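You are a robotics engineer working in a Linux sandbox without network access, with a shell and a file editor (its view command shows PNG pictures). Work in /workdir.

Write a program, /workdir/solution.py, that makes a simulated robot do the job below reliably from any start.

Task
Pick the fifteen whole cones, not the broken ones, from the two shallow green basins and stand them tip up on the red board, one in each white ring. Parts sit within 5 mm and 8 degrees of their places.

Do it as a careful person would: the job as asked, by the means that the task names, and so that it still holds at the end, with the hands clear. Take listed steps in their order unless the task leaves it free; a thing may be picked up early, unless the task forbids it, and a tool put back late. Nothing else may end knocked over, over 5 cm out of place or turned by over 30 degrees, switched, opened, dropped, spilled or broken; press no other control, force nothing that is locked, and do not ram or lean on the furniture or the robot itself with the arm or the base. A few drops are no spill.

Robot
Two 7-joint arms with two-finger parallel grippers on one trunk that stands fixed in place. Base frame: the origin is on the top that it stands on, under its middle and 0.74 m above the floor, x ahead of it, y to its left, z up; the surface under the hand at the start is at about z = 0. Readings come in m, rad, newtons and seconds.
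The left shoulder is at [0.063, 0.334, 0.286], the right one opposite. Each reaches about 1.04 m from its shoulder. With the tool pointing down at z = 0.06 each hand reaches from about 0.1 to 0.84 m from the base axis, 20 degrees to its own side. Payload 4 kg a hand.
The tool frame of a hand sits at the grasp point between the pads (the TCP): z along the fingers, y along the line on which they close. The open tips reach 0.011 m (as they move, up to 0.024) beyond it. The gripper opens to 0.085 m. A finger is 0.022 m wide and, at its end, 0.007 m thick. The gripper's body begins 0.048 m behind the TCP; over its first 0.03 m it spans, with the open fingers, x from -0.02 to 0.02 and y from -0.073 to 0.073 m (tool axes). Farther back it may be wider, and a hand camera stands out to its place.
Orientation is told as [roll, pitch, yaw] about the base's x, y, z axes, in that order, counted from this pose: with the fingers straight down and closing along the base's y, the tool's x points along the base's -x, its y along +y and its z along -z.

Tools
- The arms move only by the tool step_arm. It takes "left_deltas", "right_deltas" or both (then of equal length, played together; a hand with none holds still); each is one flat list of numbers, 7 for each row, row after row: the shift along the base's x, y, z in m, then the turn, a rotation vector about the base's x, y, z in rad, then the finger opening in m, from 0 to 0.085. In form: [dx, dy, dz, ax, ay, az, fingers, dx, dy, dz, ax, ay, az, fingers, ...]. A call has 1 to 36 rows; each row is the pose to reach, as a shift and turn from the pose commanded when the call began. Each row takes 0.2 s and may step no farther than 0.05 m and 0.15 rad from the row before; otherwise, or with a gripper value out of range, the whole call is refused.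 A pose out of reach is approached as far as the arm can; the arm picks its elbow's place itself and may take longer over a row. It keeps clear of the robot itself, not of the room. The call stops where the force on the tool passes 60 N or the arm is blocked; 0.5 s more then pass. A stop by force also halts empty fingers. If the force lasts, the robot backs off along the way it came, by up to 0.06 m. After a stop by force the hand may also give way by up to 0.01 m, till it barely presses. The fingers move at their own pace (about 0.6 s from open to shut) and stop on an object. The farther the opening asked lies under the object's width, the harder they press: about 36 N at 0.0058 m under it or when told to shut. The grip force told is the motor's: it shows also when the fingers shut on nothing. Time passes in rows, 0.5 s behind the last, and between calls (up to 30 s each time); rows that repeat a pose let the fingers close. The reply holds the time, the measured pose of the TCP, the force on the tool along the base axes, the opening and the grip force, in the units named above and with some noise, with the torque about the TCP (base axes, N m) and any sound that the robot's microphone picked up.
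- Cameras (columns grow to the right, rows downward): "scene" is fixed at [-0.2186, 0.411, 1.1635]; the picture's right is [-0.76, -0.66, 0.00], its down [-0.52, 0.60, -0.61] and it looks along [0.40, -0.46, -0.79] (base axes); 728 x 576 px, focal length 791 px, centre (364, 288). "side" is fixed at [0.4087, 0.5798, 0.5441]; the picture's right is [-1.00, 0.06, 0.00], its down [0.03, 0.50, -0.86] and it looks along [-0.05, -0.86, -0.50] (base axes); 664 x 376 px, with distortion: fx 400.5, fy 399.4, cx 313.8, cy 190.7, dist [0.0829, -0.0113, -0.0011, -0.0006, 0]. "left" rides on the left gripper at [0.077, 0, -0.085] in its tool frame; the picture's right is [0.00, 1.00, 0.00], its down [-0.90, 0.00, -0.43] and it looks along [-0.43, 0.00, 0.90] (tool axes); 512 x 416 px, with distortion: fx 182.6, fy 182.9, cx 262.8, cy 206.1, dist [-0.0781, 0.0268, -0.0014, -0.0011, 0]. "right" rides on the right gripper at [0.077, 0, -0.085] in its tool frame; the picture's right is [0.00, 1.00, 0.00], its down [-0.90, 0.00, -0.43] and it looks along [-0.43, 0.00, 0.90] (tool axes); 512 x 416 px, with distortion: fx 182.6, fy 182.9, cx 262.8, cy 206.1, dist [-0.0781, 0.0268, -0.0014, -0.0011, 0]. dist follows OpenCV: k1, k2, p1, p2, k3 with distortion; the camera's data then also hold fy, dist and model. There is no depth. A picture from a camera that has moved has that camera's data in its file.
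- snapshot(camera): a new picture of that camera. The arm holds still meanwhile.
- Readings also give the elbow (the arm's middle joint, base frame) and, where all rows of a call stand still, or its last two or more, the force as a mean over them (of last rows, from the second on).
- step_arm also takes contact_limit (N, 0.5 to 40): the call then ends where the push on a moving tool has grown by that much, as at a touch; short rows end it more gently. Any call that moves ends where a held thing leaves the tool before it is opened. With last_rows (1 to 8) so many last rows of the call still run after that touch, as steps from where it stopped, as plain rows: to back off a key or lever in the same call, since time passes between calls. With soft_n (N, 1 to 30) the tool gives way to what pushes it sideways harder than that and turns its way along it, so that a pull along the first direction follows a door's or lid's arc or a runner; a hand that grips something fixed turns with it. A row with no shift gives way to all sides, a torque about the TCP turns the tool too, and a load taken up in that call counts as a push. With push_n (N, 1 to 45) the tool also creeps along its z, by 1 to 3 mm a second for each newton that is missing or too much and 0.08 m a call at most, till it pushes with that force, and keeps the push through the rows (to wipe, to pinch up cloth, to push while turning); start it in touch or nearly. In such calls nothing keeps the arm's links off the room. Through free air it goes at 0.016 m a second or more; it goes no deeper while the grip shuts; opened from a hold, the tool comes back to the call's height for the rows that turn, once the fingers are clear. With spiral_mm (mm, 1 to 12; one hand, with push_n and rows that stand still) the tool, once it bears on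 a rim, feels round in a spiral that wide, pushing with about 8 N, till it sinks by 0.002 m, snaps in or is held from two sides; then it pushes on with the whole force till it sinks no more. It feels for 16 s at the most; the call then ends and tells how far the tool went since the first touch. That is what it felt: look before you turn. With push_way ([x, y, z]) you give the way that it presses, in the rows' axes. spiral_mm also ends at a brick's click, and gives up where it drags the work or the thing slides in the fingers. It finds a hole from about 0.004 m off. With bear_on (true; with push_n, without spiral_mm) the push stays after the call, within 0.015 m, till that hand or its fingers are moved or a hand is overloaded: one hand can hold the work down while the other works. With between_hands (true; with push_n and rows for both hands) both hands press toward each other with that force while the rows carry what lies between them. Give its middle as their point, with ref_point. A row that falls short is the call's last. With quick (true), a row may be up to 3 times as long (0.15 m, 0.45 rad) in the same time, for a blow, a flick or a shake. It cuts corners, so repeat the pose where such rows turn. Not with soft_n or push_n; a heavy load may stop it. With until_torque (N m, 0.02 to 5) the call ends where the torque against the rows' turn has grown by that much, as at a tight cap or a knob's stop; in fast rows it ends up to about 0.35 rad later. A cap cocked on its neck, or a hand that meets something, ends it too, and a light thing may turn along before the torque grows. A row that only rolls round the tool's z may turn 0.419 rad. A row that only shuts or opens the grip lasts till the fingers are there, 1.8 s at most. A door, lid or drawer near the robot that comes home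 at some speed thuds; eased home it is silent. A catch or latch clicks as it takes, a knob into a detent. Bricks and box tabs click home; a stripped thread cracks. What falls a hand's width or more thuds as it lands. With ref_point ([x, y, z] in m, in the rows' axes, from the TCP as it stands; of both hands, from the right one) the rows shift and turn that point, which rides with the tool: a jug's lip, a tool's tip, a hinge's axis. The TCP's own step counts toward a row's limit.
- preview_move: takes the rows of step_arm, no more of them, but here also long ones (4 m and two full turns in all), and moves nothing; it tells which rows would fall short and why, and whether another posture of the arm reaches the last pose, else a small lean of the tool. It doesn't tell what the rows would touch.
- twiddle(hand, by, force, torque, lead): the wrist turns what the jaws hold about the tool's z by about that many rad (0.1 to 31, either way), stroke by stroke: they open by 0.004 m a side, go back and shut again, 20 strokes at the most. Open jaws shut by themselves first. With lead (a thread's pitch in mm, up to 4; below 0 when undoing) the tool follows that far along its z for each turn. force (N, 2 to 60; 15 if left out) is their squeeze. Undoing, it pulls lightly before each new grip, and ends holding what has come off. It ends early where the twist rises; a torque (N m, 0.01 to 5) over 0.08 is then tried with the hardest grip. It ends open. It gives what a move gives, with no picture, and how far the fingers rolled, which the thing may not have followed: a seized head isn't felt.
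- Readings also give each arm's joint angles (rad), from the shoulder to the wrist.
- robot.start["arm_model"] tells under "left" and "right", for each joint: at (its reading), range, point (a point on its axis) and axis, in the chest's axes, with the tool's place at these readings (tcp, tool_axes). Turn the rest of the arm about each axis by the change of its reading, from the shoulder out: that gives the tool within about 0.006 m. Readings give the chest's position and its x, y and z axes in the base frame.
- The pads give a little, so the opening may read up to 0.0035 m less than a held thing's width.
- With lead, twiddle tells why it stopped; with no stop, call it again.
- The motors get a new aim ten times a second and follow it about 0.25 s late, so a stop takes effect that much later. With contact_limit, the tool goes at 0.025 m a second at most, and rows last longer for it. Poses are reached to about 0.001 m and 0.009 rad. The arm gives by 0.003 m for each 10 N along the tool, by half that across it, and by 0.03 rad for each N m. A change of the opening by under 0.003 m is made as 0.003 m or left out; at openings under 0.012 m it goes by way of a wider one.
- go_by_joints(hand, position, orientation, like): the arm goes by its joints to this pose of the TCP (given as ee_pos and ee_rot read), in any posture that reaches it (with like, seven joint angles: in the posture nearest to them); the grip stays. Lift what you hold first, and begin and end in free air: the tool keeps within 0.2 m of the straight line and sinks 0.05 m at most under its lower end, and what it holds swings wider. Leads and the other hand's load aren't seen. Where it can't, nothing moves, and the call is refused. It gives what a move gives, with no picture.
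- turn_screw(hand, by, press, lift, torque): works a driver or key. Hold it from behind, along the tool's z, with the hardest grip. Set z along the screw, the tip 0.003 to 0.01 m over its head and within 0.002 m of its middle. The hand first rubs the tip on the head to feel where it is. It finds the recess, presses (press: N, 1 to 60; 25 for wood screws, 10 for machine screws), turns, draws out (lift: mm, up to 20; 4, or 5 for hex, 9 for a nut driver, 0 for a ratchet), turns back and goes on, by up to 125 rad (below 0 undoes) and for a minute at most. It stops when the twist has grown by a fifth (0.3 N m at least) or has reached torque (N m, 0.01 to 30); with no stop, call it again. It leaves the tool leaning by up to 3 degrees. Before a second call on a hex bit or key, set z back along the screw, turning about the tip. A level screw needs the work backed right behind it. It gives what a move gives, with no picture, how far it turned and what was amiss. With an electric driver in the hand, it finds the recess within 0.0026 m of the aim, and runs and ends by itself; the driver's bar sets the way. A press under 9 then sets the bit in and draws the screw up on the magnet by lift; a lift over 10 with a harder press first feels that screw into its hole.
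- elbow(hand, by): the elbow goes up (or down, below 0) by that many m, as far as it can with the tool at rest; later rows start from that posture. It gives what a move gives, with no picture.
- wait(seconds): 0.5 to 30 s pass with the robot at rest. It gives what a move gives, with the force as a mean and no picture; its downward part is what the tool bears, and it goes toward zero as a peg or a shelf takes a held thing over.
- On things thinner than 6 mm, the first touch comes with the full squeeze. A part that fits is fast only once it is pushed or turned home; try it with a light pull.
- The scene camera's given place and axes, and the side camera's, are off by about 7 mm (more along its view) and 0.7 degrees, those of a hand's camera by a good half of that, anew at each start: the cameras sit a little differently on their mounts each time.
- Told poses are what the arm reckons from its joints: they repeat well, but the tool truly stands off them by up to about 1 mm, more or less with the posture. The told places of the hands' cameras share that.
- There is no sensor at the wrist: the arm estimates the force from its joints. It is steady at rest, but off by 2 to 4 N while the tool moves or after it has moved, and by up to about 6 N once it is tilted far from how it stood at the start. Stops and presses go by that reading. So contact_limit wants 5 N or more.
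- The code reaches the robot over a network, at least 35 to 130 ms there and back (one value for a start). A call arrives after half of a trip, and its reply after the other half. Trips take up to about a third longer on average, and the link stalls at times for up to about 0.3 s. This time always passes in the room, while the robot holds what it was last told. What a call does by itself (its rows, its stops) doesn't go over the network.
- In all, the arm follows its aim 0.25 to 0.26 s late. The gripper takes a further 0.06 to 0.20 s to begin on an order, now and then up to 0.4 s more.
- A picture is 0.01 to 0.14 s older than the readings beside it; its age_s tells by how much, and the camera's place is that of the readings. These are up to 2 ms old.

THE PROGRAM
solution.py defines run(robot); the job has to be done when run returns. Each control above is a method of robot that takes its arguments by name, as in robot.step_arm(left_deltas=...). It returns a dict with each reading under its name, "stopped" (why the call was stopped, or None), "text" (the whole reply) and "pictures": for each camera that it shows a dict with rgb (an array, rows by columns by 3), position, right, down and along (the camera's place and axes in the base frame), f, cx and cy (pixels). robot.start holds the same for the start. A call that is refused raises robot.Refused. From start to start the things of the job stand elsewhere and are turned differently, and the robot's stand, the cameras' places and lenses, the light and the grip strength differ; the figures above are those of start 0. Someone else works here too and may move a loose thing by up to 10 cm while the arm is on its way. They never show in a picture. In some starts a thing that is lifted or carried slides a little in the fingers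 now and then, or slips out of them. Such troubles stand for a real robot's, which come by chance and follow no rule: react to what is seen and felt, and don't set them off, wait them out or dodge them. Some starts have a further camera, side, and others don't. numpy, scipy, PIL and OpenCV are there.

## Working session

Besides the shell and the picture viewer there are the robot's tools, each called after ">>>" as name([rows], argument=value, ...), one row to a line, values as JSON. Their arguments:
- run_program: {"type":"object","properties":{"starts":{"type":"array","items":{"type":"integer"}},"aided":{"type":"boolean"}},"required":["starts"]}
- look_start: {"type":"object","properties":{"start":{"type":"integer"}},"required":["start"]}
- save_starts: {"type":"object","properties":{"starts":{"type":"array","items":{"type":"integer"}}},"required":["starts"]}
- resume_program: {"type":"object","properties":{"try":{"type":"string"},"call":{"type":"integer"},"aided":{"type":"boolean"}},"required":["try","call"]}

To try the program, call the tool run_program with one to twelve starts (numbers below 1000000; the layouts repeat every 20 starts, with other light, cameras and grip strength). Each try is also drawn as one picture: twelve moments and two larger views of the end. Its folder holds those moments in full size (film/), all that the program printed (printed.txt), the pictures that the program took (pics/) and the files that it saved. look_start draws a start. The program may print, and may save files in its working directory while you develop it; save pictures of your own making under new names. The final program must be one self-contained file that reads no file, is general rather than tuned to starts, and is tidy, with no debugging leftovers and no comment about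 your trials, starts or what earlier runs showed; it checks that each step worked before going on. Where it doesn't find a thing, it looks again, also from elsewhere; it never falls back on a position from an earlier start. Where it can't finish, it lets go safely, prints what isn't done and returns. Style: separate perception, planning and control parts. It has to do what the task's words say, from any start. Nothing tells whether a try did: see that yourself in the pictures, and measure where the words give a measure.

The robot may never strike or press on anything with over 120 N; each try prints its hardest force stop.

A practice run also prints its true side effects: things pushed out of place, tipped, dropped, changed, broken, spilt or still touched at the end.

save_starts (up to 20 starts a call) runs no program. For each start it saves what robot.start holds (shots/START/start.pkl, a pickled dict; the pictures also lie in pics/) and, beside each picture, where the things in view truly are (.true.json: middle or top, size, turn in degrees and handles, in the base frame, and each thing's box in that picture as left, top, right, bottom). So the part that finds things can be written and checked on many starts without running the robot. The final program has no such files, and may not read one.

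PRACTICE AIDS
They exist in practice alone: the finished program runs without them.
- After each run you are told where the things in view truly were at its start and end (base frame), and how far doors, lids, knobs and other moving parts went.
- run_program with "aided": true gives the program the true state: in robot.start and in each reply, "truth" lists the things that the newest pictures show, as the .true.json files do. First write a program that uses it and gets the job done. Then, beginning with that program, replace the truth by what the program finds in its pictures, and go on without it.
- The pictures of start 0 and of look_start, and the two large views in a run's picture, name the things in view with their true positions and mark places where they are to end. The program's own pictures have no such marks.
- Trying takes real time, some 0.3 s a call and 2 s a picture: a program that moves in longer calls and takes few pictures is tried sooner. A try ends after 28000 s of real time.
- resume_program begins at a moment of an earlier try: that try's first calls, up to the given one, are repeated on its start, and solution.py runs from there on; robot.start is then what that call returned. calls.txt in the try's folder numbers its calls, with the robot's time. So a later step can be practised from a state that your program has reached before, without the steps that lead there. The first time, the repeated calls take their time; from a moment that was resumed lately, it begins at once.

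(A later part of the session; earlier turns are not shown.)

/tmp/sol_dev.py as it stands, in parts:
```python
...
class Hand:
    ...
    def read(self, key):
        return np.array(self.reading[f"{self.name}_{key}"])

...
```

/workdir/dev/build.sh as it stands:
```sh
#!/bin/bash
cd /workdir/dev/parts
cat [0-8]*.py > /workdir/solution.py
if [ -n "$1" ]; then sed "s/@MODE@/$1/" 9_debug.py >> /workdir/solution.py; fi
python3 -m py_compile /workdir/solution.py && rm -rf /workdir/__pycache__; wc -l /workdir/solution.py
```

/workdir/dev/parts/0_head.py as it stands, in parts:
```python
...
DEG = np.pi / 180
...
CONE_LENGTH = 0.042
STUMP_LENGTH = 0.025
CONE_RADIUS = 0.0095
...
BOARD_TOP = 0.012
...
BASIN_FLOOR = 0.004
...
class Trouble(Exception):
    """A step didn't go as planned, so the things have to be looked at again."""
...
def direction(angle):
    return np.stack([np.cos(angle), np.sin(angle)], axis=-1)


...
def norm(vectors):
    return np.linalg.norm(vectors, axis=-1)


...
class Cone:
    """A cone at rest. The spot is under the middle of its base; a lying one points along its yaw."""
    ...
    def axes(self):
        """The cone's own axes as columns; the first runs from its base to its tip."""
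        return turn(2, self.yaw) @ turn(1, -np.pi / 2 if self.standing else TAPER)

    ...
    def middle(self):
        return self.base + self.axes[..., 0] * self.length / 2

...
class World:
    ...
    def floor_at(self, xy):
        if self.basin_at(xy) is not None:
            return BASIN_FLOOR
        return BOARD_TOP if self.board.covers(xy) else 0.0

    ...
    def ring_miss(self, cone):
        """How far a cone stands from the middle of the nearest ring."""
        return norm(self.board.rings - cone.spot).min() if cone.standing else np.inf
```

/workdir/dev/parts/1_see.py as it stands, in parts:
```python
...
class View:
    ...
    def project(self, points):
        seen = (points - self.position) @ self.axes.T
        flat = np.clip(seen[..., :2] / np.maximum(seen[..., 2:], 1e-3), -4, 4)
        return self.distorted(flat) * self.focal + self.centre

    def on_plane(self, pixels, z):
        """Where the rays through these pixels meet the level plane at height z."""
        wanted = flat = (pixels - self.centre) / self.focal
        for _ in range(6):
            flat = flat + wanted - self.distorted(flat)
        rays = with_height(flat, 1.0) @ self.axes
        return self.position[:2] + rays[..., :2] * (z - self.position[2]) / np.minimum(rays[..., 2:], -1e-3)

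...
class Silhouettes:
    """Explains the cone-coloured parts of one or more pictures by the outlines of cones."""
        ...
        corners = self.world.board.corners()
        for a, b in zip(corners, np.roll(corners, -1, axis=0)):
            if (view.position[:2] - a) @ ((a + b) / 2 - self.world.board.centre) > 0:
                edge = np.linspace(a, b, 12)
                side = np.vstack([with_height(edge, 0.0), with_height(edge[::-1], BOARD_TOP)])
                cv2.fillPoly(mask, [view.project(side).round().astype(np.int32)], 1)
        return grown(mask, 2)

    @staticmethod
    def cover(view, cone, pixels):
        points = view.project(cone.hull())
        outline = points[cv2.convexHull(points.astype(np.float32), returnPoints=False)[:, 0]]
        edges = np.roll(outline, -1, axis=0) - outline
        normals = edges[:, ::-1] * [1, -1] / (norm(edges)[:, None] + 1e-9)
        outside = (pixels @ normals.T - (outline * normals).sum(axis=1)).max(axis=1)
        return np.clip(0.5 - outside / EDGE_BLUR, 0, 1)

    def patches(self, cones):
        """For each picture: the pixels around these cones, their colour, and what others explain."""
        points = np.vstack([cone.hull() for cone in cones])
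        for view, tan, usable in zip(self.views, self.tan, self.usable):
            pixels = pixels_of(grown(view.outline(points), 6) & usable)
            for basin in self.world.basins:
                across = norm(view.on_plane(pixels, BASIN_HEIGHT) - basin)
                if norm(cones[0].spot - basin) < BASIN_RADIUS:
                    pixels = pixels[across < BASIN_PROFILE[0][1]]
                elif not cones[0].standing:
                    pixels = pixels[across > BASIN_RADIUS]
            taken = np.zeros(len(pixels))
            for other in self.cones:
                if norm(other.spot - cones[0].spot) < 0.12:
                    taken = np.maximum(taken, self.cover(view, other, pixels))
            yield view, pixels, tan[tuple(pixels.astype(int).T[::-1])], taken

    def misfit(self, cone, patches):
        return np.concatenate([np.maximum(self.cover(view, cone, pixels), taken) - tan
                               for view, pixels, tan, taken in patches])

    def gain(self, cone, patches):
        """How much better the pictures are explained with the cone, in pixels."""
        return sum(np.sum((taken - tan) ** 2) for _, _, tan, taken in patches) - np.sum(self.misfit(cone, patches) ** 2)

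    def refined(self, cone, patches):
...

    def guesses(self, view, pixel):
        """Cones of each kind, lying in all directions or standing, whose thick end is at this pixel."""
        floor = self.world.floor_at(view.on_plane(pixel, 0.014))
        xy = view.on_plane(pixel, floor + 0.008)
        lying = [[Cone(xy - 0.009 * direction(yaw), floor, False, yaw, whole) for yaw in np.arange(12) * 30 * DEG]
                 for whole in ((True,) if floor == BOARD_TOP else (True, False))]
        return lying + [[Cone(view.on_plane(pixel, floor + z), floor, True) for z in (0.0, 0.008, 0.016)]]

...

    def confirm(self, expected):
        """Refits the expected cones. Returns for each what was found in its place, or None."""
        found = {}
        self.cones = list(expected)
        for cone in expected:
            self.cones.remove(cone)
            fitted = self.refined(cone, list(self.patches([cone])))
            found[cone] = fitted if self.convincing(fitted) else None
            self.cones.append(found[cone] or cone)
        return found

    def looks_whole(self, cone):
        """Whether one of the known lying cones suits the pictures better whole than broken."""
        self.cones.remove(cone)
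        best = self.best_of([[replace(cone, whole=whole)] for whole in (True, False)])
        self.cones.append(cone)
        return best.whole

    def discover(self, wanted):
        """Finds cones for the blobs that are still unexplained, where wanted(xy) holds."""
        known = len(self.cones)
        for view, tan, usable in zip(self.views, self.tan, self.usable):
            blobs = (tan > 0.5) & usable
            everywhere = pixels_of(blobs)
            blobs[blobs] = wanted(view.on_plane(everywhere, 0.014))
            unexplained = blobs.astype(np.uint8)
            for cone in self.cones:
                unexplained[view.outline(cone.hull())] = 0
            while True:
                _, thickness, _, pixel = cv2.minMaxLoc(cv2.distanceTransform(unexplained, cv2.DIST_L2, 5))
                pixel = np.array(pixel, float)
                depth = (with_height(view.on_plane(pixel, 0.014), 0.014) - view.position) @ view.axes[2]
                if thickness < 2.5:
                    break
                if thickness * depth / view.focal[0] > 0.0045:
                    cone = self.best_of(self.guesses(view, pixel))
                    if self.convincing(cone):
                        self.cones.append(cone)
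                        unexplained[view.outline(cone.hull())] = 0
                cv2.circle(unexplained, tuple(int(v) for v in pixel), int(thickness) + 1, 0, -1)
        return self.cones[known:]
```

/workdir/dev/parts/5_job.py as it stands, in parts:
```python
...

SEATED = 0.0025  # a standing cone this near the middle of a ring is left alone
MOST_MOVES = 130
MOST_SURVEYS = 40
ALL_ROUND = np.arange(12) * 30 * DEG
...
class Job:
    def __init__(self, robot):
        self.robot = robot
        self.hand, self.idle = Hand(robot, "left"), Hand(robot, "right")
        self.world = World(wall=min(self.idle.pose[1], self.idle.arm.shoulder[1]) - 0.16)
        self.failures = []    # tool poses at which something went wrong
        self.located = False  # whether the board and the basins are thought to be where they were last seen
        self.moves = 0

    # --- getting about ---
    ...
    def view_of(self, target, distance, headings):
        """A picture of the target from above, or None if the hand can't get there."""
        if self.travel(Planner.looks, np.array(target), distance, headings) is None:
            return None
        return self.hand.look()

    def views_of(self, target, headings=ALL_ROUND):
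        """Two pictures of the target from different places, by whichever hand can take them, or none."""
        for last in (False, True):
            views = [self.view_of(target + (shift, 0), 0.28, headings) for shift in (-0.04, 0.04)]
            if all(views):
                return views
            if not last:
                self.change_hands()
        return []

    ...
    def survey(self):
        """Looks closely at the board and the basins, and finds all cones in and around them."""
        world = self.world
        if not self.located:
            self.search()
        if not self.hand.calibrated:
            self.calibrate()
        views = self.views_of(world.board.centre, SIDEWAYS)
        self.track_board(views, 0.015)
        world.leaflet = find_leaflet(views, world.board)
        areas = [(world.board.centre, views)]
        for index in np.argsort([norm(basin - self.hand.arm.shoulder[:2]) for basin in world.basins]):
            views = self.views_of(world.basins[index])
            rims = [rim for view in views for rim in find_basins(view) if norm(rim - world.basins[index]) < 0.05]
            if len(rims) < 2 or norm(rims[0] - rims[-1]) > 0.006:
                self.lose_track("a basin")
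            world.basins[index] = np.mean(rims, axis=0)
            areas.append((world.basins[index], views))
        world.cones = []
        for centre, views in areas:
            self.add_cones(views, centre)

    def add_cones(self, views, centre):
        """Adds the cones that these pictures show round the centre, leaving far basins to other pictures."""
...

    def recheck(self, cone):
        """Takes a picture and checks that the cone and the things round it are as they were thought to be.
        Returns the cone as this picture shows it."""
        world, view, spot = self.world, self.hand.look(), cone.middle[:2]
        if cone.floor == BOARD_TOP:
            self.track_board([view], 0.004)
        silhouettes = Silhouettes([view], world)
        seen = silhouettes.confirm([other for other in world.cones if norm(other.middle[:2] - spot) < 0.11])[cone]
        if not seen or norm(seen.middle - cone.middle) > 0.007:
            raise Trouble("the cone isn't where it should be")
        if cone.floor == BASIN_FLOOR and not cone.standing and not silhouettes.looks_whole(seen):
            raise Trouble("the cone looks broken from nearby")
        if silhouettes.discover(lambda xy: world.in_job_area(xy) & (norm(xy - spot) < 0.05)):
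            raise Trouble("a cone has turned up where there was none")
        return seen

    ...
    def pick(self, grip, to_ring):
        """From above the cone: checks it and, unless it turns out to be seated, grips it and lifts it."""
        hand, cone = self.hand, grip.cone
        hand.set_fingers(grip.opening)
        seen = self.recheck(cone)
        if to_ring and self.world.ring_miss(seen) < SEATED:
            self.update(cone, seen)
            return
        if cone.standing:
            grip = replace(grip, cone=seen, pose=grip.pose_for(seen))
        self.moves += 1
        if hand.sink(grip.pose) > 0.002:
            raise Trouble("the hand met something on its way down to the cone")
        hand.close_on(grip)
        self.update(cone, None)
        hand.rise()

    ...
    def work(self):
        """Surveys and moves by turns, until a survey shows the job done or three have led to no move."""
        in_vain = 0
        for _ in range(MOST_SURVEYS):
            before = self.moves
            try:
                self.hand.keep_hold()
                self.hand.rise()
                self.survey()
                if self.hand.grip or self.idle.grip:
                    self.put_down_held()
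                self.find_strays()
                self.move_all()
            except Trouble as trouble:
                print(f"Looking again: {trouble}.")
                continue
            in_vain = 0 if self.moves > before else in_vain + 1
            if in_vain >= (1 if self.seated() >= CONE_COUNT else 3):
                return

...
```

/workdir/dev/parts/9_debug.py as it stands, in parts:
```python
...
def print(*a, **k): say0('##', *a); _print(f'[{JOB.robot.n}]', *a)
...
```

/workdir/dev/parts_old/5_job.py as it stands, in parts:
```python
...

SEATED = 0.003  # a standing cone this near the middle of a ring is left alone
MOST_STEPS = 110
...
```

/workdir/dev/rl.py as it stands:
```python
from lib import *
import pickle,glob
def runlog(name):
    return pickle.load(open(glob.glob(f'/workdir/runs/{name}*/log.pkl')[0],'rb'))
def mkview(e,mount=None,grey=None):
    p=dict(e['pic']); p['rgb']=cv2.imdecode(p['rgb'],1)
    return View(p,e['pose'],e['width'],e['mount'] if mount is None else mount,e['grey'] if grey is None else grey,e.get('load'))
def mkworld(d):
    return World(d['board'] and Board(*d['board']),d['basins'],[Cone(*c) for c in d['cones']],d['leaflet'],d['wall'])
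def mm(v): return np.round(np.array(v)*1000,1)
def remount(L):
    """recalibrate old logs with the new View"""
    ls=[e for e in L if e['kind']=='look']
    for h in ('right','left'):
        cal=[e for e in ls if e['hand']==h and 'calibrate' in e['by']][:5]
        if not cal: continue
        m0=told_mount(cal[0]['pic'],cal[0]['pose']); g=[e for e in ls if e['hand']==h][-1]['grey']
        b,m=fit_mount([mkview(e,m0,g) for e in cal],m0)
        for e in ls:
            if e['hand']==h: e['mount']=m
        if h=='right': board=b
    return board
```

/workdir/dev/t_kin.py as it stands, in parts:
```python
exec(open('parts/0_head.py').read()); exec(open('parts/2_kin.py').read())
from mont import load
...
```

```bash
cd /workdir/dev/parts; python3 - <<'E'
def sub(f,a,b):
    s=open(f).read(); assert s.count(a)==1,(f,a,s.count(a)); open(f,'w').write(s.replace(a,b))
sub('0_head.py','STUMP_LENGTH = 0.025','STUMP_LENGTH = 0.024')
s=open('1_see.py').read()
a=s.index('    def guesses('); b=s.index('    def confirm(')
s=s[:a]+'''    @staticmethod
    def lying_guesses(xy, floor, whole):
        """Cones lying in all directions with their thick end here."""
        return [Cone(xy - 0.009 * direction(yaw), floor, False, yaw, whole) for yaw in np.arange(12) * 30 * DEG]

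    def guesses(self, view, pixel):
        """Cones of each kind whose thick end is at this pixel."""
        floor = self.world.floor_at(view.on_plane(pixel, 0.014))
        xy = view.on_plane(pixel, floor + 0.008)
        standing = [Cone(view.on_plane(pixel, floor + z), floor, True) for z in (0.0, 0.008, 0.016)]
        stumps = [] if floor == BOARD_TOP else self.lying_guesses(xy, floor, False)
        return standing, self.lying_guesses(xy, floor, True), stumps

    def best_of(self, kinds):
        """The cone that suits the pictures best, starting from the best few guesses of each kind."""
        def merit(cone):
            unlikely = cone.standing and cone.floor == BASIN_FLOOR
            return self.gain(cone, patches) * (0.85 if unlikely else 1)

        patches = list(self.patches([cone for kind in kinds for cone in kind]))
        starts = [cone for kind in kinds for cone in sorted(kind, key=merit)[-3:]]
        return max((self.refined(cone, patches) for cone in starts), key=merit)

'''+s[b:]
a=s.index('    def looks_whole('); b=s.index('    def discover(')
s=s[:a]+'''    def identify(self, cone):
        """One of the known cones, or the broken cone in its place if that suits the pictures better."""
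        self.cones.remove(cone)
        thick_end = (cone.base + 0.009 * cone.axes[:, 0])[:2]
        self.cones.append(self.best_of([[cone], self.lying_guesses(thick_end, cone.floor, False)]))
        return self.cones[-1]

'''+s[b:]
open('1_see.py','w').write(s)
sub('5_job.py','''        if cone.floor == BASIN_FLOOR and not cone.standing and not silhouettes.looks_whole(seen):
            raise Trouble("the cone looks broken from nearby")
''','''        if doubted:
            seen = silhouettes.identify(seen)
''')
sub('5_job.py','def recheck(self, cone):','def recheck(self, cone, doubted=False):')
sub('5_job.py','''        seen = self.recheck(cone)
        if to_ring and self.world.ring_miss(seen) < SEATED:
''','''        seen = self.recheck(cone, doubted=cone.floor == BASIN_FLOOR)
        if not seen.whole or (to_ring and self.world.ring_miss(seen) < SEATED):
''')
sub('5_job.py','checks it and, unless it turns out to be seated, grips','checks it and, unless it turns out broken or seated, grips')
sub('5_job.py','SEATED = 0.0025 ','SEATED = 0.003 ')
sub('5_job.py','''    def views_of(self, target, headings=ALL_ROUND):
        """Two pictures of the target from different places, by whichever hand can take them, or none."""
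        for last in (False, True):
            views = [self.view_of(target + (shift, 0), 0.28, headings) for shift in (-0.04, 0.04)]
''','''    def views_of(self, target, headings=ALL_ROUND, baseline=0.0):
        """Two pictures of the target from different places, by whichever hand can take them, or none."""
        for last in (False, True):
            views = [self.view_of(target + shift * direction(baseline), 0.28, headings) for shift in (-0.04, 0.04)]
''')
sub('5_job.py','''            views = self.views_of(world.basins[index])
''','''            views = self.views_of(world.basins[index], baseline=self.surveys * 50 * DEG)
''')
sub('5_job.py','''        self.moves = 0
''','''        self.moves = self.surveys = 0
''')
sub('5_job.py','''        for _ in range(MOST_SURVEYS):
''','''        for self.surveys in range(MOST_SURVEYS):
''')
E
cd ..; cat > t_see.py <<'E'
# replay perception of all logged surveys / rechecks
from rl import *
import sys,time
for name in sys.argv[1:]:
    L=runlog(name)
    for iw in [i for i,e in enumerate(L) if e['kind']=='world']:
        W=mkworld(L[iw]['world']); old=W.cones; W.cones=[]
        ls=[e for e in L[:iw] if e['kind']=='look' and 'survey' in e['by'] and 'views_of' in e['by']][-6:]
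        J=Job.__new__(Job); J.world=W; t=time.time()
        for k in (0,2,4):
            vs=[mkview(e) for e in ls[k:k+2]]
            mid=np.mean([v.on_plane(v.project(v.tcp+v.tool@[.065,0,.195]),0) for v in vs],0)
            c=W.board.centre if k==0 else min(W.basins,key=lambda b:norm(b-mid))
            J.add_cones(vs,c)
        print(name,L[iw]['n'],'whole',sum(c.whole for c in W.cones),'broken',sum(not c.whole for c in W.cones),'standing',sum(c.standing for c in W.cones),round(time.time()-t,1))
    n=0;bad=0;sh=[]
    for e in L:
        if e['kind']=='look' and 'pick' in e['by']:
            W=mkworld(e['world']); v=mkview(e); cone=min(W.cones,key=lambda c:norm(c.middle[:2]-e['pose'][:2]))
            S=Silhouettes([v],W); F=S.confirm([o for o in W.cones if norm(o.middle[:2]-cone.middle[:2])<.11])
            sh+=[norm(F[o].middle-o.middle) for o in F if F[o] and o is not cone and norm(o.middle-cone.middle)<.07]
            if cone.floor==BASIN_FLOOR: n+=1; bad+=not S.identify(F[cone]).whole
    print('  basin picks',n,'doubted',bad,'neighbour shifts',mm(np.sort(sh)[-5:]))
E
python3 t_see.py 013_start41 013_start30; ./build.sh full
```

```text
013_start41 30 whole 15 broken 3 standing 0 6.4
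013_start41 605 whole 15 broken 3 standing 15 3.6
  basin picks 15 doubted 0 neighbour shifts [2.1 2.1 2.2 2.5 3.1]
013_start30 27 whole 15 broken 3 standing 0 6.2
013_start30 242 whole 15 broken 3 standing 6 5.4
013_start30 592 whole 15 broken 3 standing 15 3.8
  basin picks 15 doubted 0 neighbour shifts [1.2 1.2 1.6 1.8 3.1]
1521 /workdir/solution.py
```

```bash
cd /workdir/dev/parts; python3 - <<'E'
def sub(f,a,b):
    s=open(f).read(); assert s.count(a)==1,(f,a,s.count(a)); open(f,'w').write(s.replace(a,b))
sub('5_job.py','''        seen = silhouettes.confirm([other for other in world.cones if norm(other.middle[:2] - spot) < 0.11])[cone]
        if not seen or norm(seen.middle - cone.middle) > 0.007:
            raise Trouble("the cone isn't where it should be")
''','''        found = silhouettes.confirm([other for other in world.cones if norm(other.middle[:2] - spot) < 0.11])
        seen = found[cone]
        if not seen or any(new and norm(new.middle - old.middle) > 0.007 and norm(old.middle[:2] - spot) < 0.06
                           for old, new in found.items()):
            raise Trouble("a cone isn't where it should be")
''')
E
../build.sh full
```

```text
1523 /workdir/solution.py
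```

>>> run_program(starts=[31,32,33,34,35,36,37,38,39,42,43,44], aided=true)

```text
start 31: the program ran to its end; ended at 1557 s after 721 calls; force stops 0; side effects: none; picture: runs/014_start31/film.png
truly, at the start (base frame, m): whole cone middle [0.23, 0.058, 0.01], turned -78.0 degrees; whole cone middle [0.204, -0.059, 0.01], turned -108.0 degrees; whole cone middle [0.272, -0.047, 0.01], turned -2.0 degrees; whole cone middle [0.282, -0.1, 0.01], turned 11.0 degrees; whole cone middle [0.287, 0.013, 0.01], turned 127.0 degrees; whole cone middle [0.292, 0.074, 0.01], turned -10.0 degrees; whole cone middle [0.344, 0.024, 0.01], turned -93.0 degrees; whole cone middle [0.344, -0.052, 0.01], turned 48.0 degrees; whole cone middle [0.258, -0.533, 0.01], turned -47.0 degrees; whole cone middle [0.222, -0.575, 0.01], turned 161.0 degrees; whole cone middle [0.263, -0.675, 0.01], turned 51.0 degrees; whole cone middle [0.292, -0.602, 0.01], turned 77.0 degrees; whole cone middle [0.366, -0.634, 0.01], turned 142.0 degrees; whole cone middle [0.319, -0.528, 0.01], turned -95.0 degrees; whole cone middle [0.32, -0.678, 0.01], turned 75.0 degrees; broken cone middle [0.225, -0.64, 0.012], turned 53.0 degrees
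truly, at the end (base frame, m): whole cone middle [0.305, -0.27, 0.033], turned -1.0 degrees; whole cone middle [0.345, -0.39, 0.033], turned 46.0 degrees; whole cone middle [0.385, -0.27, 0.033], turned 92.0 degrees; whole cone middle [0.385, -0.389, 0.033], turned 46.0 degrees; whole cone middle [0.306, -0.39, 0.033], turned 2.0 degrees; whole cone middle [0.305, -0.23, 0.033], turned -1.0 degrees; whole cone middle [0.344, -0.229, 0.033], turned -50.0 degrees; whole cone middle [0.384, -0.229, 0.033], turned -1.0 degrees; whole cone middle [0.386, -0.309, 0.033], turned 90.0 degrees; whole cone middle [0.345, -0.31, 0.033], turned 74.0 degrees; whole cone middle [0.306, -0.31, 0.033], turned 45.0 degrees; whole cone middle [0.346, -0.351, 0.033], turned 59.0 degrees; whole cone middle [0.345, -0.27, 0.033], turned 60.0 degrees; whole cone middle [0.385, -0.35, 0.033], turned 74.0 degrees; whole cone middle [0.306, -0.35, 0.033], turned -1.0 degrees; green cone tray middle [0.27, 0.44, 0.02], turned -90.0 degrees
[588] Looking again: the board isn't where it was.
[600] Looking again: the board and the two basins can't all be seen.
[612] Looking again: the board and the two basins can't all be seen.
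[624] Looking again: the board and the two basins can't all be seen.
[636] Looking again: the board and the two basins can't all be seen.
[648] Looking again: the board and the two basins can't all be seen.
[660] Looking again: the board and the two basins can't all be seen.
[672] Looking again: the board and the two basins can't all be seen.
[684] Looking again: the board and the two basins can't all be seen.
[696] Looking again: the board and the two basins can't all be seen.
[708] Looking again: the board and the two basins can't all be seen.
[720] Looking again: the board and the two basins can't all be seen.
[721] Done: all 15 whole cones stand in their rings.
[721] real 1028 cpu 57 robot 1556.9 moves 46

start 32: the program ran to its end; ended at 1319 s after 591 calls; force stops 0; side effects: none; picture: runs/014_start32/film.png
truly, at the start (base frame, m): whole cone middle [0.228, 0.086, 0.01], turned -96.0 degrees; whole cone middle [0.168, -0.017, 0.01], turned -126.0 degrees; whole cone middle [0.236, -0.027, 0.01], turned -20.0 degrees; whole cone middle [0.229, -0.081, 0.01], turned -6.0 degrees; whole cone middle [0.269, 0.025, 0.01], turned 109.0 degrees; whole cone middle [0.292, 0.083, 0.01], turned -28.0 degrees; whole cone middle [0.327, 0.018, 0.01], turned -111.0 degrees; whole cone middle [0.303, -0.054, 0.01], turned 30.0 degrees; whole cone middle [0.243, -0.537, 0.01], turned -36.0 degrees; whole cone middle [0.216, -0.585, 0.01], turned 172.0 degrees; whole cone middle [0.274, -0.675, 0.01], turned 62.0 degrees; whole cone middle [0.289, -0.599, 0.01], turned 88.0 degrees; whole cone middle [0.368, -0.616, 0.01], turned 153.0 degrees; whole cone middle [0.302, -0.521, 0.01], turned -85.0 degrees; whole cone middle [0.331, -0.668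, 0.01], turned 86.0 degrees; shallow basin middle [0.243, 0.009, 0.021], turned 78.0 degrees
truly, at the end (base frame, m): whole cone middle [0.305, -0.31, 0.033], turned 47.0 degrees; whole cone middle [0.168, -0.017, 0.011], turned -127.0 degrees; whole cone middle [0.345, -0.389, 0.033], turned 43.0 degrees; whole cone middle [0.385, -0.349, 0.033], turned 73.0 degrees; whole cone middle [0.306, -0.271, 0.033], turned 59.0 degrees; whole cone middle [0.305, -0.23, 0.033], turned -22.0 degrees; whole cone middle [0.345, -0.31, 0.033], turned -77.0 degrees; whole cone middle [0.385, -0.27, 0.033], turned 98.0 degrees; whole cone middle [0.386, -0.31, 0.033], turned -92.0 degrees; whole cone middle [0.345, -0.269, 0.033], turned -66.0 degrees; whole cone middle [0.306, -0.389, 0.033], turned -78.0 degrees; whole cone middle [0.385, -0.229, 0.033], turned -62.0 degrees; whole cone middle [0.345, -0.35, 0.033], turned -68.0 degrees; whole cone middle [0.386, -0.39, 0.033], turned 91.0 degrees; whole cone middle [0.345, -0.23, 0.033], turned -64.0 degrees; white cone tray middle [0.27, 0.55, 0.02], turned -90.0 degrees
[591] Not done: 1 of the 15 rings still lack a well-seated cone.
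[591] real 897 cpu 75 robot 1318.8 moves 42

start 33: the program ran to its end; ended at 1292 s after 585 calls; force stops 0; side effects: none; picture: runs/014_start33/film.png
truly, at the start (base frame, m): whole cone middle [0.273, 0.138, 0.01], turned -112.0 degrees; whole cone middle [0.186, 0.055, 0.01], turned -142.0 degrees; whole cone middle [0.249, 0.027, 0.01], turned -36.0 degrees; whole cone middle [0.229, -0.023, 0.01], turned -22.0 degrees; whole cone middle [0.295, 0.069, 0.01], turned 93.0 degrees; whole cone middle [0.333, 0.118, 0.01], turned -44.0 degrees; whole cone middle [0.349, 0.046, 0.01], turned -126.0 degrees; whole cone middle [0.307, -0.017, 0.01], turned 15.0 degrees; whole cone middle [0.286, -0.541, 0.01], turned -20.0 degrees; whole cone middle [0.273, -0.595, 0.01], turned -172.0 degrees; whole cone middle [0.354, -0.666, 0.01], turned 78.0 degrees; whole cone middle [0.347, -0.588, 0.01], turned 104.0 degrees; whole cone middle [0.428, -0.583, 0.01], turned 169.0 degrees; whole cone middle [0.338, -0.51, 0.01], turned -69.0 degrees; whole cone middle [0.406, -0.644, 0.01], turned 101.0 degrees; broken cone middle [0.393, -0.52, 0.012], turned 90.0 degrees
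truly, at the end (base frame, m): whole cone middle [0.305, -0.339, 0.033], turned 50.0 degrees; whole cone middle [0.344, -0.22, 0.033], turned 83.0 degrees; whole cone middle [0.386, -0.22, 0.033], turned 17.0 degrees; whole cone middle [0.385, -0.299, 0.033], turned 54.0 degrees; whole cone middle [0.305, -0.3, 0.033], turned 61.0 degrees; whole cone middle [0.304, -0.26, 0.033], turned 53.0 degrees; whole cone middle [0.385, -0.18, 0.033], turned -62.0 degrees; whole cone middle [0.386, -0.34, 0.033], turned -119.0 degrees; whole cone middle [0.345, -0.34, 0.033], turned 4.0 degrees; whole cone middle [0.346, -0.18, 0.033], turned 82.0 degrees; whole cone middle [0.304, -0.18, 0.033], turned 28.0 degrees; whole cone middle [0.346, -0.3, 0.033], turned 93.0 degrees; whole cone middle [0.344, -0.26, 0.033], turned 73.0 degrees; whole cone middle [0.386, -0.261, 0.033], turned 95.0 degrees; whole cone middle [0.305, -0.221, 0.033], turned 31.0 degrees; shallow basin middle [0.349, -0.587, 0.021], turned 105.0 degrees
[585] Done: all 15 whole cones stand in their rings.
[585] real 880 cpu 60 robot 1291.6 moves 45

start 34: the program ran to its end; ended at 1710 s after 738 calls; force stops 0; side effects: none; picture: runs/014_start34/film.png
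truly, at the start (base frame, m): whole cone middle [0.277, 0.127, 0.01], turned -79.0 degrees; whole cone middle [0.25, 0.01, 0.01], turned -109.0 degrees; whole cone middle [0.318, 0.021, 0.01], turned -3.0 degrees; whole cone middle [0.327, -0.032, 0.01], turned 11.0 degrees; whole cone middle [0.334, 0.081, 0.01], turned 126.0 degrees; whole cone middle [0.339, 0.142, 0.01], turned -11.0 degrees; whole cone middle [0.391, 0.091, 0.01], turned -93.0 degrees; whole cone middle [0.39, 0.015, 0.01], turned 47.0 degrees; whole cone middle [0.279, -0.504, 0.01], turned -41.0 degrees; whole cone middle [0.247, -0.55, 0.01], turned 167.0 degrees; whole cone middle [0.299, -0.645, 0.01], turned 57.0 degrees; whole cone middle [0.32, -0.57, 0.01], turned 83.0 degrees; whole cone middle [0.397, -0.593, 0.01], turned 148.0 degrees; whole cone middle [0.339, -0.493, 0.01], turned -89.0 degrees; whole cone middle [0.356, -0.642, 0.01], turned 81.0 degrees; cone leaflet middle [0.615, -0.267, 0.133], turned -88.0 degrees
truly, at the end (base frame, m): whole cone middle [0.254, -0.22, 0.033], turned 90.0 degrees; whole cone middle [0.335, -0.299, 0.033], turned 93.0 degrees; whole cone middle [0.336, -0.18, 0.033], turned 109.0 degrees; whole cone middle [0.336, -0.34, 0.033], turned 93.0 degrees; whole cone middle [0.255, -0.18, 0.033], turned -15.0 degrees; whole cone middle [0.295, -0.26, 0.033], turned -149.0 degrees; whole cone middle [0.255, -0.26, 0.033], turned 105.0 degrees; whole cone middle [0.256, -0.339, 0.033], turned 81.0 degrees; whole cone middle [0.336, -0.219, 0.033], turned 120.0 degrees; whole cone middle [0.295, -0.18, 0.033], turned -31.0 degrees; whole cone middle [0.296, -0.3, 0.033], turned -164.0 degrees; whole cone middle [0.296, -0.22, 0.033], turned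 135.0 degrees; whole cone middle [0.255, -0.3, 0.033], turned -90.0 degrees; whole cone middle [0.335, -0.26, 0.033], turned 106.0 degrees; whole cone middle [0.295, -0.34, 0.033], turned -136.0 degrees; green cone tray middle [0.22, 0.49, 0.02], turned -90.0 degrees
[378] Looking again: the fingers closed to 0.0141 m, not on a cone of 0.0152 m.
[735] Done: all 15 whole cones stand in their rings.
[735] real 1136 cpu 83 robot 1709.5 moves 50

start 35: the program ran to its end; ended at 3187 s after 1624 calls; force stops 0; side effects: none; picture: runs/014_start35/film.png
truly, at the start (base frame, m): whole cone middle [0.265, 0.03, 0.01], turned -108.0 degrees; whole cone middle [0.185, -0.059, 0.01], turned -138.0 degrees; whole cone middle [0.249, -0.082, 0.01], turned -32.0 degrees; whole cone middle [0.232, -0.134, 0.01], turned -18.0 degrees; whole cone middle [0.292, -0.038, 0.01], turned 97.0 degrees; whole cone middle [0.327, 0.013, 0.01], turned -40.0 degrees; whole cone middle [0.348, -0.057, 0.01], turned -123.0 degrees; whole cone middle [0.31, -0.122, 0.01], turned 18.0 degrees; whole cone middle [0.162, -0.624, 0.01], turned -18.0 degrees; whole cone middle [0.15, -0.678, 0.01], turned -170.0 degrees; whole cone middle [0.234, -0.746, 0.01], turned 80.0 degrees; whole cone middle [0.225, -0.669, 0.01], turned 106.0 degrees; whole cone middle [0.305, -0.661, 0.01], turned 171.0 degrees; whole cone middle [0.213, -0.591, 0.01], turned -67.0 degrees; whole cone middle [0.285, -0.722, 0.01], turned 104.0 degrees; broken cone middle [0.184, -0.734, 0.012], turned 82.0 degrees
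truly, at the end (base frame, m): whole cone middle [0.265, 0.03, 0.011], turned -108.0 degrees; whole cone middle [0.294, -0.319, 0.033], turned 77.0 degrees; whole cone middle [0.335, -0.32, 0.033], turned 76.0 degrees; whole cone middle [0.335, -0.439, 0.033], turned 47.0 degrees; whole cone middle [0.4, -0.54, 0.021], turned 45.0 degrees; whole cone middle [0.18, -0.26, 0.006], turned -16.0 degrees; whole cone middle [0.335, -0.28, 0.033], turned -74.0 degrees; whole cone middle [0.335, -0.4, 0.033], turned 60.0 degrees; whole cone middle [0.296, -0.44, 0.033], turned -59.0 degrees; whole cone middle [0.44, -0.599, 0.021], turned 30.0 degrees; whole cone middle [0.234, -0.745, 0.011], turned 81.0 degrees; whole cone middle [0.295, -0.4, 0.033], turned 77.0 degrees; whole cone middle [0.42, -0.481, 0.021], turned -91.0 degrees; whole cone middle [0.335, -0.36, 0.033], turned -79.0 degrees; whole cone middle [0.294, -0.281, 0.033], turned 88.0 degrees; white cone tray middle [0.22, 0.5, 0.02], turned -90.0 degrees
[1615] Not done: 6 of the 15 rings still lack a well-seated cone.
[1615] real 2028 cpu 201 robot 3187.2 moves 130

start 36: the program ran to its end; ended at 1360 s after 605 calls; force stops 0; side effects: none; picture: runs/014_start36/film.png
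truly, at the start (base frame, m): whole cone middle [0.234, -0.009, 0.01], turned -75.0 degrees; whole cone middle [0.214, -0.127, 0.01], turned -105.0 degrees; whole cone middle [0.281, -0.112, 0.01], turned 1.0 degrees; whole cone middle [0.294, -0.164, 0.01], turned 14.0 degrees; whole cone middle [0.293, -0.051, 0.01], turned 130.0 degrees; whole cone middle [0.295, 0.011, 0.01], turned -7.0 degrees; whole cone middle [0.35, -0.037, 0.01], turned -90.0 degrees; whole cone middle [0.354, -0.113, 0.01], turned 51.0 degrees; whole cone middle [0.186, -0.61, 0.01], turned -21.0 degrees; whole cone middle [0.172, -0.664, 0.01], turned -173.0 degrees; whole cone middle [0.252, -0.735, 0.01], turned 77.0 degrees; whole cone middle [0.246, -0.658, 0.01], turned 103.0 degrees; whole cone middle [0.327, -0.654, 0.01], turned 168.0 degrees; whole cone middle [0.239, -0.579, 0.01], turned -70.0 degrees; whole cone middle [0.304, -0.714, 0.01], turned 100.0 degrees; broken cone middle [0.203, -0.721, 0.012], turned 79.0 degrees
truly, at the end (base frame, m): whole cone middle [0.306, -0.399, 0.033], turned -58.0 degrees; whole cone middle [0.385, -0.36, 0.033], turned 179.0 degrees; whole cone middle [0.385, -0.4, 0.033], turned 76.0 degrees; whole cone middle [0.386, -0.44, 0.033], turned -120.0 degrees; whole cone middle [0.345, -0.281, 0.033], turned -76.0 degrees; whole cone middle [0.305, -0.32, 0.033], turned -59.0 degrees; whole cone middle [0.346, -0.32, 0.033], turned -75.0 degrees; whole cone middle [0.386, -0.279, 0.033], turned -63.0 degrees; whole cone middle [0.346, -0.4, 0.033], turned -61.0 degrees; whole cone middle [0.305, -0.359, 0.033], turned -59.0 degrees; whole cone middle [0.305, -0.28, 0.033], turned 60.0 degrees; whole cone middle [0.346, -0.36, 0.033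], turned 1.0 degrees; whole cone middle [0.346, -0.44, 0.033], turned -58.0 degrees; whole cone middle [0.385, -0.32, 0.033], turned 76.0 degrees; whole cone middle [0.306, -0.439, 0.033], turned -60.0 degrees; white cone tray middle [0.27, 0.5, 0.02], turned -90.0 degrees
[601] Done: all 15 whole cones stand in their rings.
[601] real 909 cpu 57 robot 1359.5 moves 45

start 37: the program ran to its end; ended at 1356 s after 601 calls; force stops 0; side effects: none; picture: runs/014_start37/film.png
truly, at the start (base frame, m): whole cone middle [0.251, 0.131, 0.01], turned -72.0 degrees; whole cone middle [0.238, 0.011, 0.01], turned -102.0 degrees; whole cone middle [0.304, 0.031, 0.01], turned 4.0 degrees; whole cone middle [0.32, -0.021, 0.01], turned 18.0 degrees; whole cone middle [0.313, 0.092, 0.01], turned 133.0 degrees; whole cone middle [0.31, 0.154, 0.01], turned -4.0 degrees; whole cone middle [0.368, 0.109, 0.01], turned -86.0 degrees; whole cone middle [0.376, 0.034, 0.01], turned 54.0 degrees; whole cone middle [0.257, -0.524, 0.01], turned -42.0 degrees; whole cone middle [0.224, -0.569, 0.01], turned 166.0 degrees; whole cone middle [0.273, -0.665, 0.01], turned 56.0 degrees; whole cone middle [0.296, -0.59, 0.01], turned 82.0 degrees; whole cone middle [0.372, -0.615, 0.01], turned 147.0 degrees; whole cone middle [0.317, -0.514, 0.01], turned -90.0 degrees; whole cone middle [0.33, -0.664, 0.01], turned 80.0 degrees; shallow basin middle [0.295, 0.066, 0.021], turned 103.0 degrees
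truly, at the end (base frame, m): whole cone middle [0.295, -0.3, 0.033], turned -150.0 degrees; whole cone middle [0.335, -0.301, 0.033], turned -151.0 degrees; whole cone middle [0.335, -0.18, 0.033], turned 92.0 degrees; whole cone middle [0.336, -0.339, 0.033], turned -91.0 degrees; whole cone middle [0.255, -0.22, 0.033], turned -31.0 degrees; whole cone middle [0.256, -0.34, 0.033], turned -164.0 degrees; whole cone middle [0.255, -0.26, 0.033], turned 74.0 degrees; whole cone middle [0.255, -0.18, 0.033], turned -76.0 degrees; whole cone middle [0.335, -0.219, 0.033], turned 106.0 degrees; whole cone middle [0.295, -0.18, 0.033], turned 78.0 degrees; whole cone middle [0.294, -0.259, 0.033], turned -150.0 degrees; whole cone middle [0.295, -0.221, 0.033], turned 62.0 degrees; whole cone middle [0.255, -0.301, 0.033], turned 61.0 degrees; whole cone middle [0.335, -0.26, 0.033], turned 107.0 degrees; whole cone middle [0.295, -0.339, 0.033], turned -164.0 degrees; green cone tray middle [0.22, 0.49, 0.02], turned -90.0 degrees
[599] Done: all 15 whole cones stand in their rings.
[599] real 922 cpu 67 robot 1356.3 moves 46

start 38: the program ran to its end; ended at 1510 s after 681 calls; force stops 0; side effects: none; picture: runs/014_start38/film.png
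truly, at the start (base frame, m): whole cone middle [0.212, 0.119, 0.01], turned -64.0 degrees; whole cone middle [0.215, -0.001, 0.01], turned -95.0 degrees; whole cone middle [0.278, 0.027, 0.01], turned 12.0 degrees; whole cone middle [0.3, -0.022, 0.01], turned 25.0 degrees; whole cone middle [0.278, 0.089, 0.01], turned 140.0 degrees; whole cone middle [0.268, 0.15, 0.01], turned 4.0 degrees; whole cone middle [0.331, 0.113, 0.01], turned -79.0 degrees; whole cone middle [0.349, 0.039, 0.01], turned 62.0 degrees; whole cone middle [0.291, -0.55, 0.01], turned -11.0 degrees; whole cone middle [0.288, -0.606, 0.01], turned -163.0 degrees; whole cone middle [0.379, -0.662, 0.01], turned 88.0 degrees; whole cone middle [0.36, -0.586, 0.01], turned 113.0 degrees; whole cone middle [0.438, -0.568, 0.01], turned 179.0 degrees; whole cone middle [0.337, -0.511, 0.01], turned -59.0 degrees; whole cone middle [0.427, -0.631, 0.01], turned 111.0 degrees; cone leaflet middle [0.593, -0.142, 0.133], turned -89.0 degrees
truly, at the end (base frame, m): whole cone middle [0.179, -0.561, 0.021], turned 46.0 degrees; whole cone middle [0.336, -0.3, 0.033], turned -30.0 degrees; whole cone middle [0.335, -0.22, 0.033], turned 75.0 degrees; whole cone middle [0.336, -0.34, 0.033], turned -91.0 degrees; whole cone middle [0.295, -0.3, 0.033], turned 90.0 degrees; whole cone middle [0.296, -0.259, 0.033], turned -149.0 degrees; whole cone middle [0.255, -0.34, 0.033], turned -121.0 degrees; whole cone middle [0.295, -0.181, 0.033], turned 109.0 degrees; whole cone middle [0.335, -0.181, 0.033], turned -48.0 degrees; whole cone middle [0.254, -0.219, 0.033], turned 72.0 degrees; whole cone middle [0.295, -0.339, 0.033], turned -179.0 degrees; whole cone middle [0.296, -0.221, 0.033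], turned -60.0 degrees; whole cone middle [0.255, -0.261, 0.033], turned 14.0 degrees; whole cone middle [0.335, -0.26, 0.033], turned -76.0 degrees; whole cone middle [0.256, -0.3, 0.033], turned 61.0 degrees; green cone tray middle [0.22, 0.49, 0.02], turned -90.0 degrees
[648] Not done: 1 of the 15 rings still lack a well-seated cone.
[648] real 1009 cpu 78 robot 1509.6 moves 46

start 39: the program ran to its end; ended at 1308 s after 594 calls; force stops 0; side effects: none; picture: runs/014_start39/film.png
truly, at the start (base frame, m): whole cone middle [0.245, 0.296, 0.01], turned -70.0 degrees; whole cone middle [0.237, 0.177, 0.01], turned -100.0 degrees; whole cone middle [0.302, 0.199, 0.01], turned 6.0 degrees; whole cone middle [0.32, 0.148, 0.01], turned 20.0 degrees; whole cone middle [0.308, 0.26, 0.01], turned 135.0 degrees; whole cone middle [0.304, 0.322, 0.01], turned -2.0 degrees; whole cone middle [0.363, 0.279, 0.01], turned -84.0 degrees; whole cone middle [0.374, 0.204, 0.01], turned 57.0 degrees; whole cone middle [0.309, -0.313, 0.01], turned -52.0 degrees; whole cone middle [0.27, -0.352, 0.01], turned 156.0 degrees; whole cone middle [0.302, -0.455, 0.01], turned 46.0 degrees; whole cone middle [0.337, -0.385, 0.01], turned 72.0 degrees; whole cone middle [0.408, -0.423, 0.01], turned 137.0 degrees; whole cone middle [0.37, -0.314, 0.01], turned -100.0 degrees; whole cone middle [0.358, -0.463, 0.01], turned 70.0 degrees; broken cone middle [0.411, -0.351, 0.012], turned 59.0 degrees
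truly, at the end (base frame, m): whole cone middle [0.305, -0.141, 0.033], turned 90.0 degrees; whole cone middle [0.385, -0.1, 0.033], turned 105.0 degrees; whole cone middle [0.386, -0.06, 0.033], turned 107.0 degrees; whole cone middle [0.385, -0.14, 0.033], turned 91.0 degrees; whole cone middle [0.346, 0.02, 0.033], turned 121.0 degrees; whole cone middle [0.306, -0.021, 0.033], turned 102.0 degrees; whole cone middle [0.345, -0.02, 0.033], turned 123.0 degrees; whole cone middle [0.345, -0.14, 0.033], turned -94.0 degrees; whole cone middle [0.385, -0.02, 0.033], turned 120.0 degrees; whole cone middle [0.346, -0.1, 0.033], turned -173.0 degrees; whole cone middle [0.306, -0.06, 0.033], turned -36.0 degrees; whole cone middle [0.346, -0.06, 0.033], turned -47.0 degrees; whole cone middle [0.306, -0.1, 0.033], turned -158.0 degrees; whole cone middle [0.386, 0.019, 0.033], turned 128.0 degrees; whole cone middle [0.304, 0.019, 0.033], turned 136.0 degrees; red cone tray middle [0.27, 0.58, 0.02], turned -90.0 degrees
[228] Looking again: the right hand was stopped on its way (stopped in row 5 (right hand): the held thing left the tool; the commanded pose is now the measured one).
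[594] Done: all 15 whole cones stand in their rings.
[594] real 914 cpu 78 robot 1308.3 moves 46

start 42: the program ran to its end; ended at 1315 s after 568 calls; force stops 0; side effects: none; picture: runs/014_start42/film.png
truly, at the start (base frame, m): whole cone middle [0.253, 0.317, 0.01], turned -86.0 degrees; whole cone middle [0.212, 0.205, 0.01], turned -116.0 degrees; whole cone middle [0.281, 0.207, 0.01], turned -10.0 degrees; whole cone middle [0.283, 0.153, 0.01], turned 4.0 degrees; whole cone middle [0.304, 0.264, 0.01], turned 119.0 degrees; whole cone middle [0.317, 0.325, 0.01], turned -18.0 degrees; whole cone middle [0.362, 0.268, 0.01], turned -101.0 degrees; whole cone middle [0.351, 0.193, 0.01], turned 40.0 degrees; whole cone middle [0.271, -0.302, 0.01], turned -50.0 degrees; whole cone middle [0.233, -0.343, 0.01], turned 158.0 degrees; whole cone middle [0.268, -0.444, 0.01], turned 48.0 degrees; whole cone middle [0.301, -0.373, 0.01], turned 74.0 degrees; whole cone middle [0.373, -0.409, 0.01], turned 139.0 degrees; whole cone middle [0.332, -0.301, 0.01], turned -98.0 degrees; whole cone middle [0.325, -0.451, 0.01], turned 72.0 degrees; cone leaflet middle [0.648, -0.109, 0.133], turned -97.0 degrees
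truly, at the end (base frame, m): whole cone middle [0.304, -0.101, 0.033], turned 62.0 degrees; whole cone middle [0.345, -0.139, 0.033], turned -150.0 degrees; whole cone middle [0.385, 0.019, 0.033], turned 118.0 degrees; whole cone middle [0.385, -0.14, 0.033], turned 90.0 degrees; whole cone middle [0.306, -0.139, 0.033], turned -150.0 degrees; whole cone middle [0.305, 0.021, 0.033], turned -64.0 degrees; whole cone middle [0.345, -0.02, 0.033], turned 106.0 degrees; whole cone middle [0.384, -0.02, 0.033], turned 120.0 degrees; whole cone middle [0.385, -0.06, 0.033], turned 121.0 degrees; whole cone middle [0.345, -0.06, 0.033], turned -121.0 degrees; whole cone middle [0.306, -0.019, 0.033], turned -28.0 degrees; whole cone middle [0.345, -0.1, 0.033], turned -30.0 degrees; whole cone middle [0.345, 0.02, 0.033], turned 122.0 degrees; whole cone middle [0.385, -0.101, 0.033], turned 118.0 degrees; whole cone middle [0.305, -0.059, 0.033], turned -162.0 degrees; red cone tray middle [0.27, 0.58, 0.02], turned -90.0 degrees
[568] Done: all 15 whole cones stand in their rings.
[568] real 895 cpu 66 robot 1314.9 moves 45

start 43: the program ran to its end; ended at 1536 s after 648 calls; force stops 0; side effects: none; picture: runs/014_start43/film.png
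truly, at the start (base frame, m): whole cone middle [0.269, 0.047, 0.01], turned -74.0 degrees; whole cone middle [0.25, -0.072, 0.01], turned -105.0 degrees; whole cone middle [0.317, -0.056, 0.01], turned 1.0 degrees; whole cone middle [0.331, -0.108, 0.01], turned 15.0 degrees; whole cone middle [0.329, 0.005, 0.01], turned 130.0 degrees; whole cone middle [0.33, 0.067, 0.01], turned -6.0 degrees; whole cone middle [0.385, 0.02, 0.01], turned -89.0 degrees; whole cone middle [0.39, -0.056, 0.01], turned 52.0 degrees; whole cone middle [0.245, -0.528, 0.01], turned -41.0 degrees; whole cone middle [0.214, -0.575, 0.01], turned 167.0 degrees; whole cone middle [0.266, -0.669, 0.01], turned 58.0 degrees; whole cone middle [0.286, -0.594, 0.01], turned 83.0 degrees; whole cone middle [0.363, -0.617, 0.01], turned 149.0 degrees; whole cone middle [0.305, -0.517, 0.01], turned -89.0 degrees; whole cone middle [0.322, -0.666, 0.01], turned 81.0 degrees; broken cone middle [0.353, -0.546, 0.012], turned 70.0 degrees
truly, at the end (base frame, m): whole cone middle [0.305, -0.35, 0.033], turned -166.0 degrees; whole cone middle [0.386, -0.31, 0.033], turned -92.0 degrees; whole cone middle [0.385, -0.231, 0.033], turned 75.0 degrees; whole cone middle [0.386, -0.39, 0.033], turned -77.0 degrees; whole cone middle [0.346, -0.23, 0.033], turned 91.0 degrees; whole cone middle [0.305, -0.27, 0.033], turned 14.0 degrees; whole cone middle [0.345, -0.271, 0.033], turned -59.0 degrees; whole cone middle [0.306, -0.23, 0.033], turned -132.0 degrees; whole cone middle [0.385, -0.27, 0.033], turned -59.0 degrees; whole cone middle [0.346, -0.31, 0.033], turned -134.0 degrees; whole cone middle [0.305, -0.31, 0.033], turned 15.0 degrees; whole cone middle [0.346, -0.39, 0.033], turned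 29.0 degrees; whole cone middle [0.345, -0.351, 0.033], turned -165.0 degrees; whole cone middle [0.386, -0.349, 0.033], turned -92.0 degrees; whole cone middle [0.305, -0.391, 0.033], turned -33.0 degrees; shallow basin middle [0.288, -0.594, 0.021], turned 85.0 degrees
[644] Done: all 15 whole cones stand in their rings.
[644] real 1023 cpu 83 robot 1536.4 moves 47

start 44: the program ran to its end; ended at 1383 s after 635 calls; force stops 0; side effects: none; picture: runs/014_start44/film.png
truly, at the start (base frame, m): whole cone middle [0.304, 0.033, 0.01], turned -83.0 degrees; whole cone middle [0.267, -0.081, 0.01], turned -114.0 degrees; whole cone middle [0.336, -0.075, 0.01], turned -7.0 degrees; whole cone middle [0.341, -0.129, 0.01], turned 6.0 degrees; whole cone middle [0.356, -0.017, 0.01], turned 121.0 degrees; whole cone middle [0.367, 0.044, 0.01], turned -15.0 degrees; whole cone middle [0.414, -0.011, 0.01], turned -98.0 degrees; whole cone middle [0.407, -0.087, 0.01], turned 43.0 degrees; whole cone middle [0.244, -0.583, 0.01], turned -49.0 degrees; whole cone middle [0.207, -0.624, 0.01], turned 159.0 degrees; whole cone middle [0.244, -0.725, 0.01], turned 50.0 degrees; whole cone middle [0.276, -0.653, 0.01], turned 75.0 degrees; whole cone middle [0.349, -0.687, 0.01], turned 141.0 degrees; whole cone middle [0.305, -0.58, 0.01], turned -97.0 degrees; whole cone middle [0.301, -0.73, 0.01], turned 73.0 degrees; broken cone middle [0.208, -0.689, 0.012], turned 51.0 degrees
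truly, at the end (base frame, m): whole cone middle [0.306, -0.36, 0.033], turned 1.0 degrees; whole cone middle [0.386, -0.319, 0.033], turned -43.0 degrees; whole cone middle [0.305, -0.321, 0.033], turned -74.0 degrees; whole cone middle [0.384, -0.439, 0.033], turned -9.0 degrees; whole cone middle [0.306, -0.441, 0.033], turned -58.0 degrees; whole cone middle [0.306, -0.279, 0.033], turned -20.0 degrees; whole cone middle [0.345, -0.32, 0.033], turned -63.0 degrees; whole cone middle [0.346, -0.44, 0.033], turned -93.0 degrees; whole cone middle [0.386, -0.36, 0.033], turned -60.0 degrees; whole cone middle [0.346, -0.4, 0.033], turned -63.0 degrees; whole cone middle [0.305, -0.4, 0.033], turned 1.0 degrees; whole cone middle [0.385, -0.279, 0.033], turned -47.0 degrees; whole cone middle [0.345, -0.361, 0.033], turned -58.0 degrees; whole cone middle [0.385, -0.4, 0.033], turned -81.0 degrees; whole cone middle [0.345, -0.28, 0.033], turned -60.0 degrees; white cone tray middle [0.27, 0.5, 0.02], turned -90.0 degrees
[218] Looking again: the right hand was stopped on its way (stopped (right hand): the held thing left the tool; the commanded pose is now the measured one).
[635] Done: all 15 whole cones stand in their rings.
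[635] real 953 cpu 70 robot 1382.7 moves 48
```

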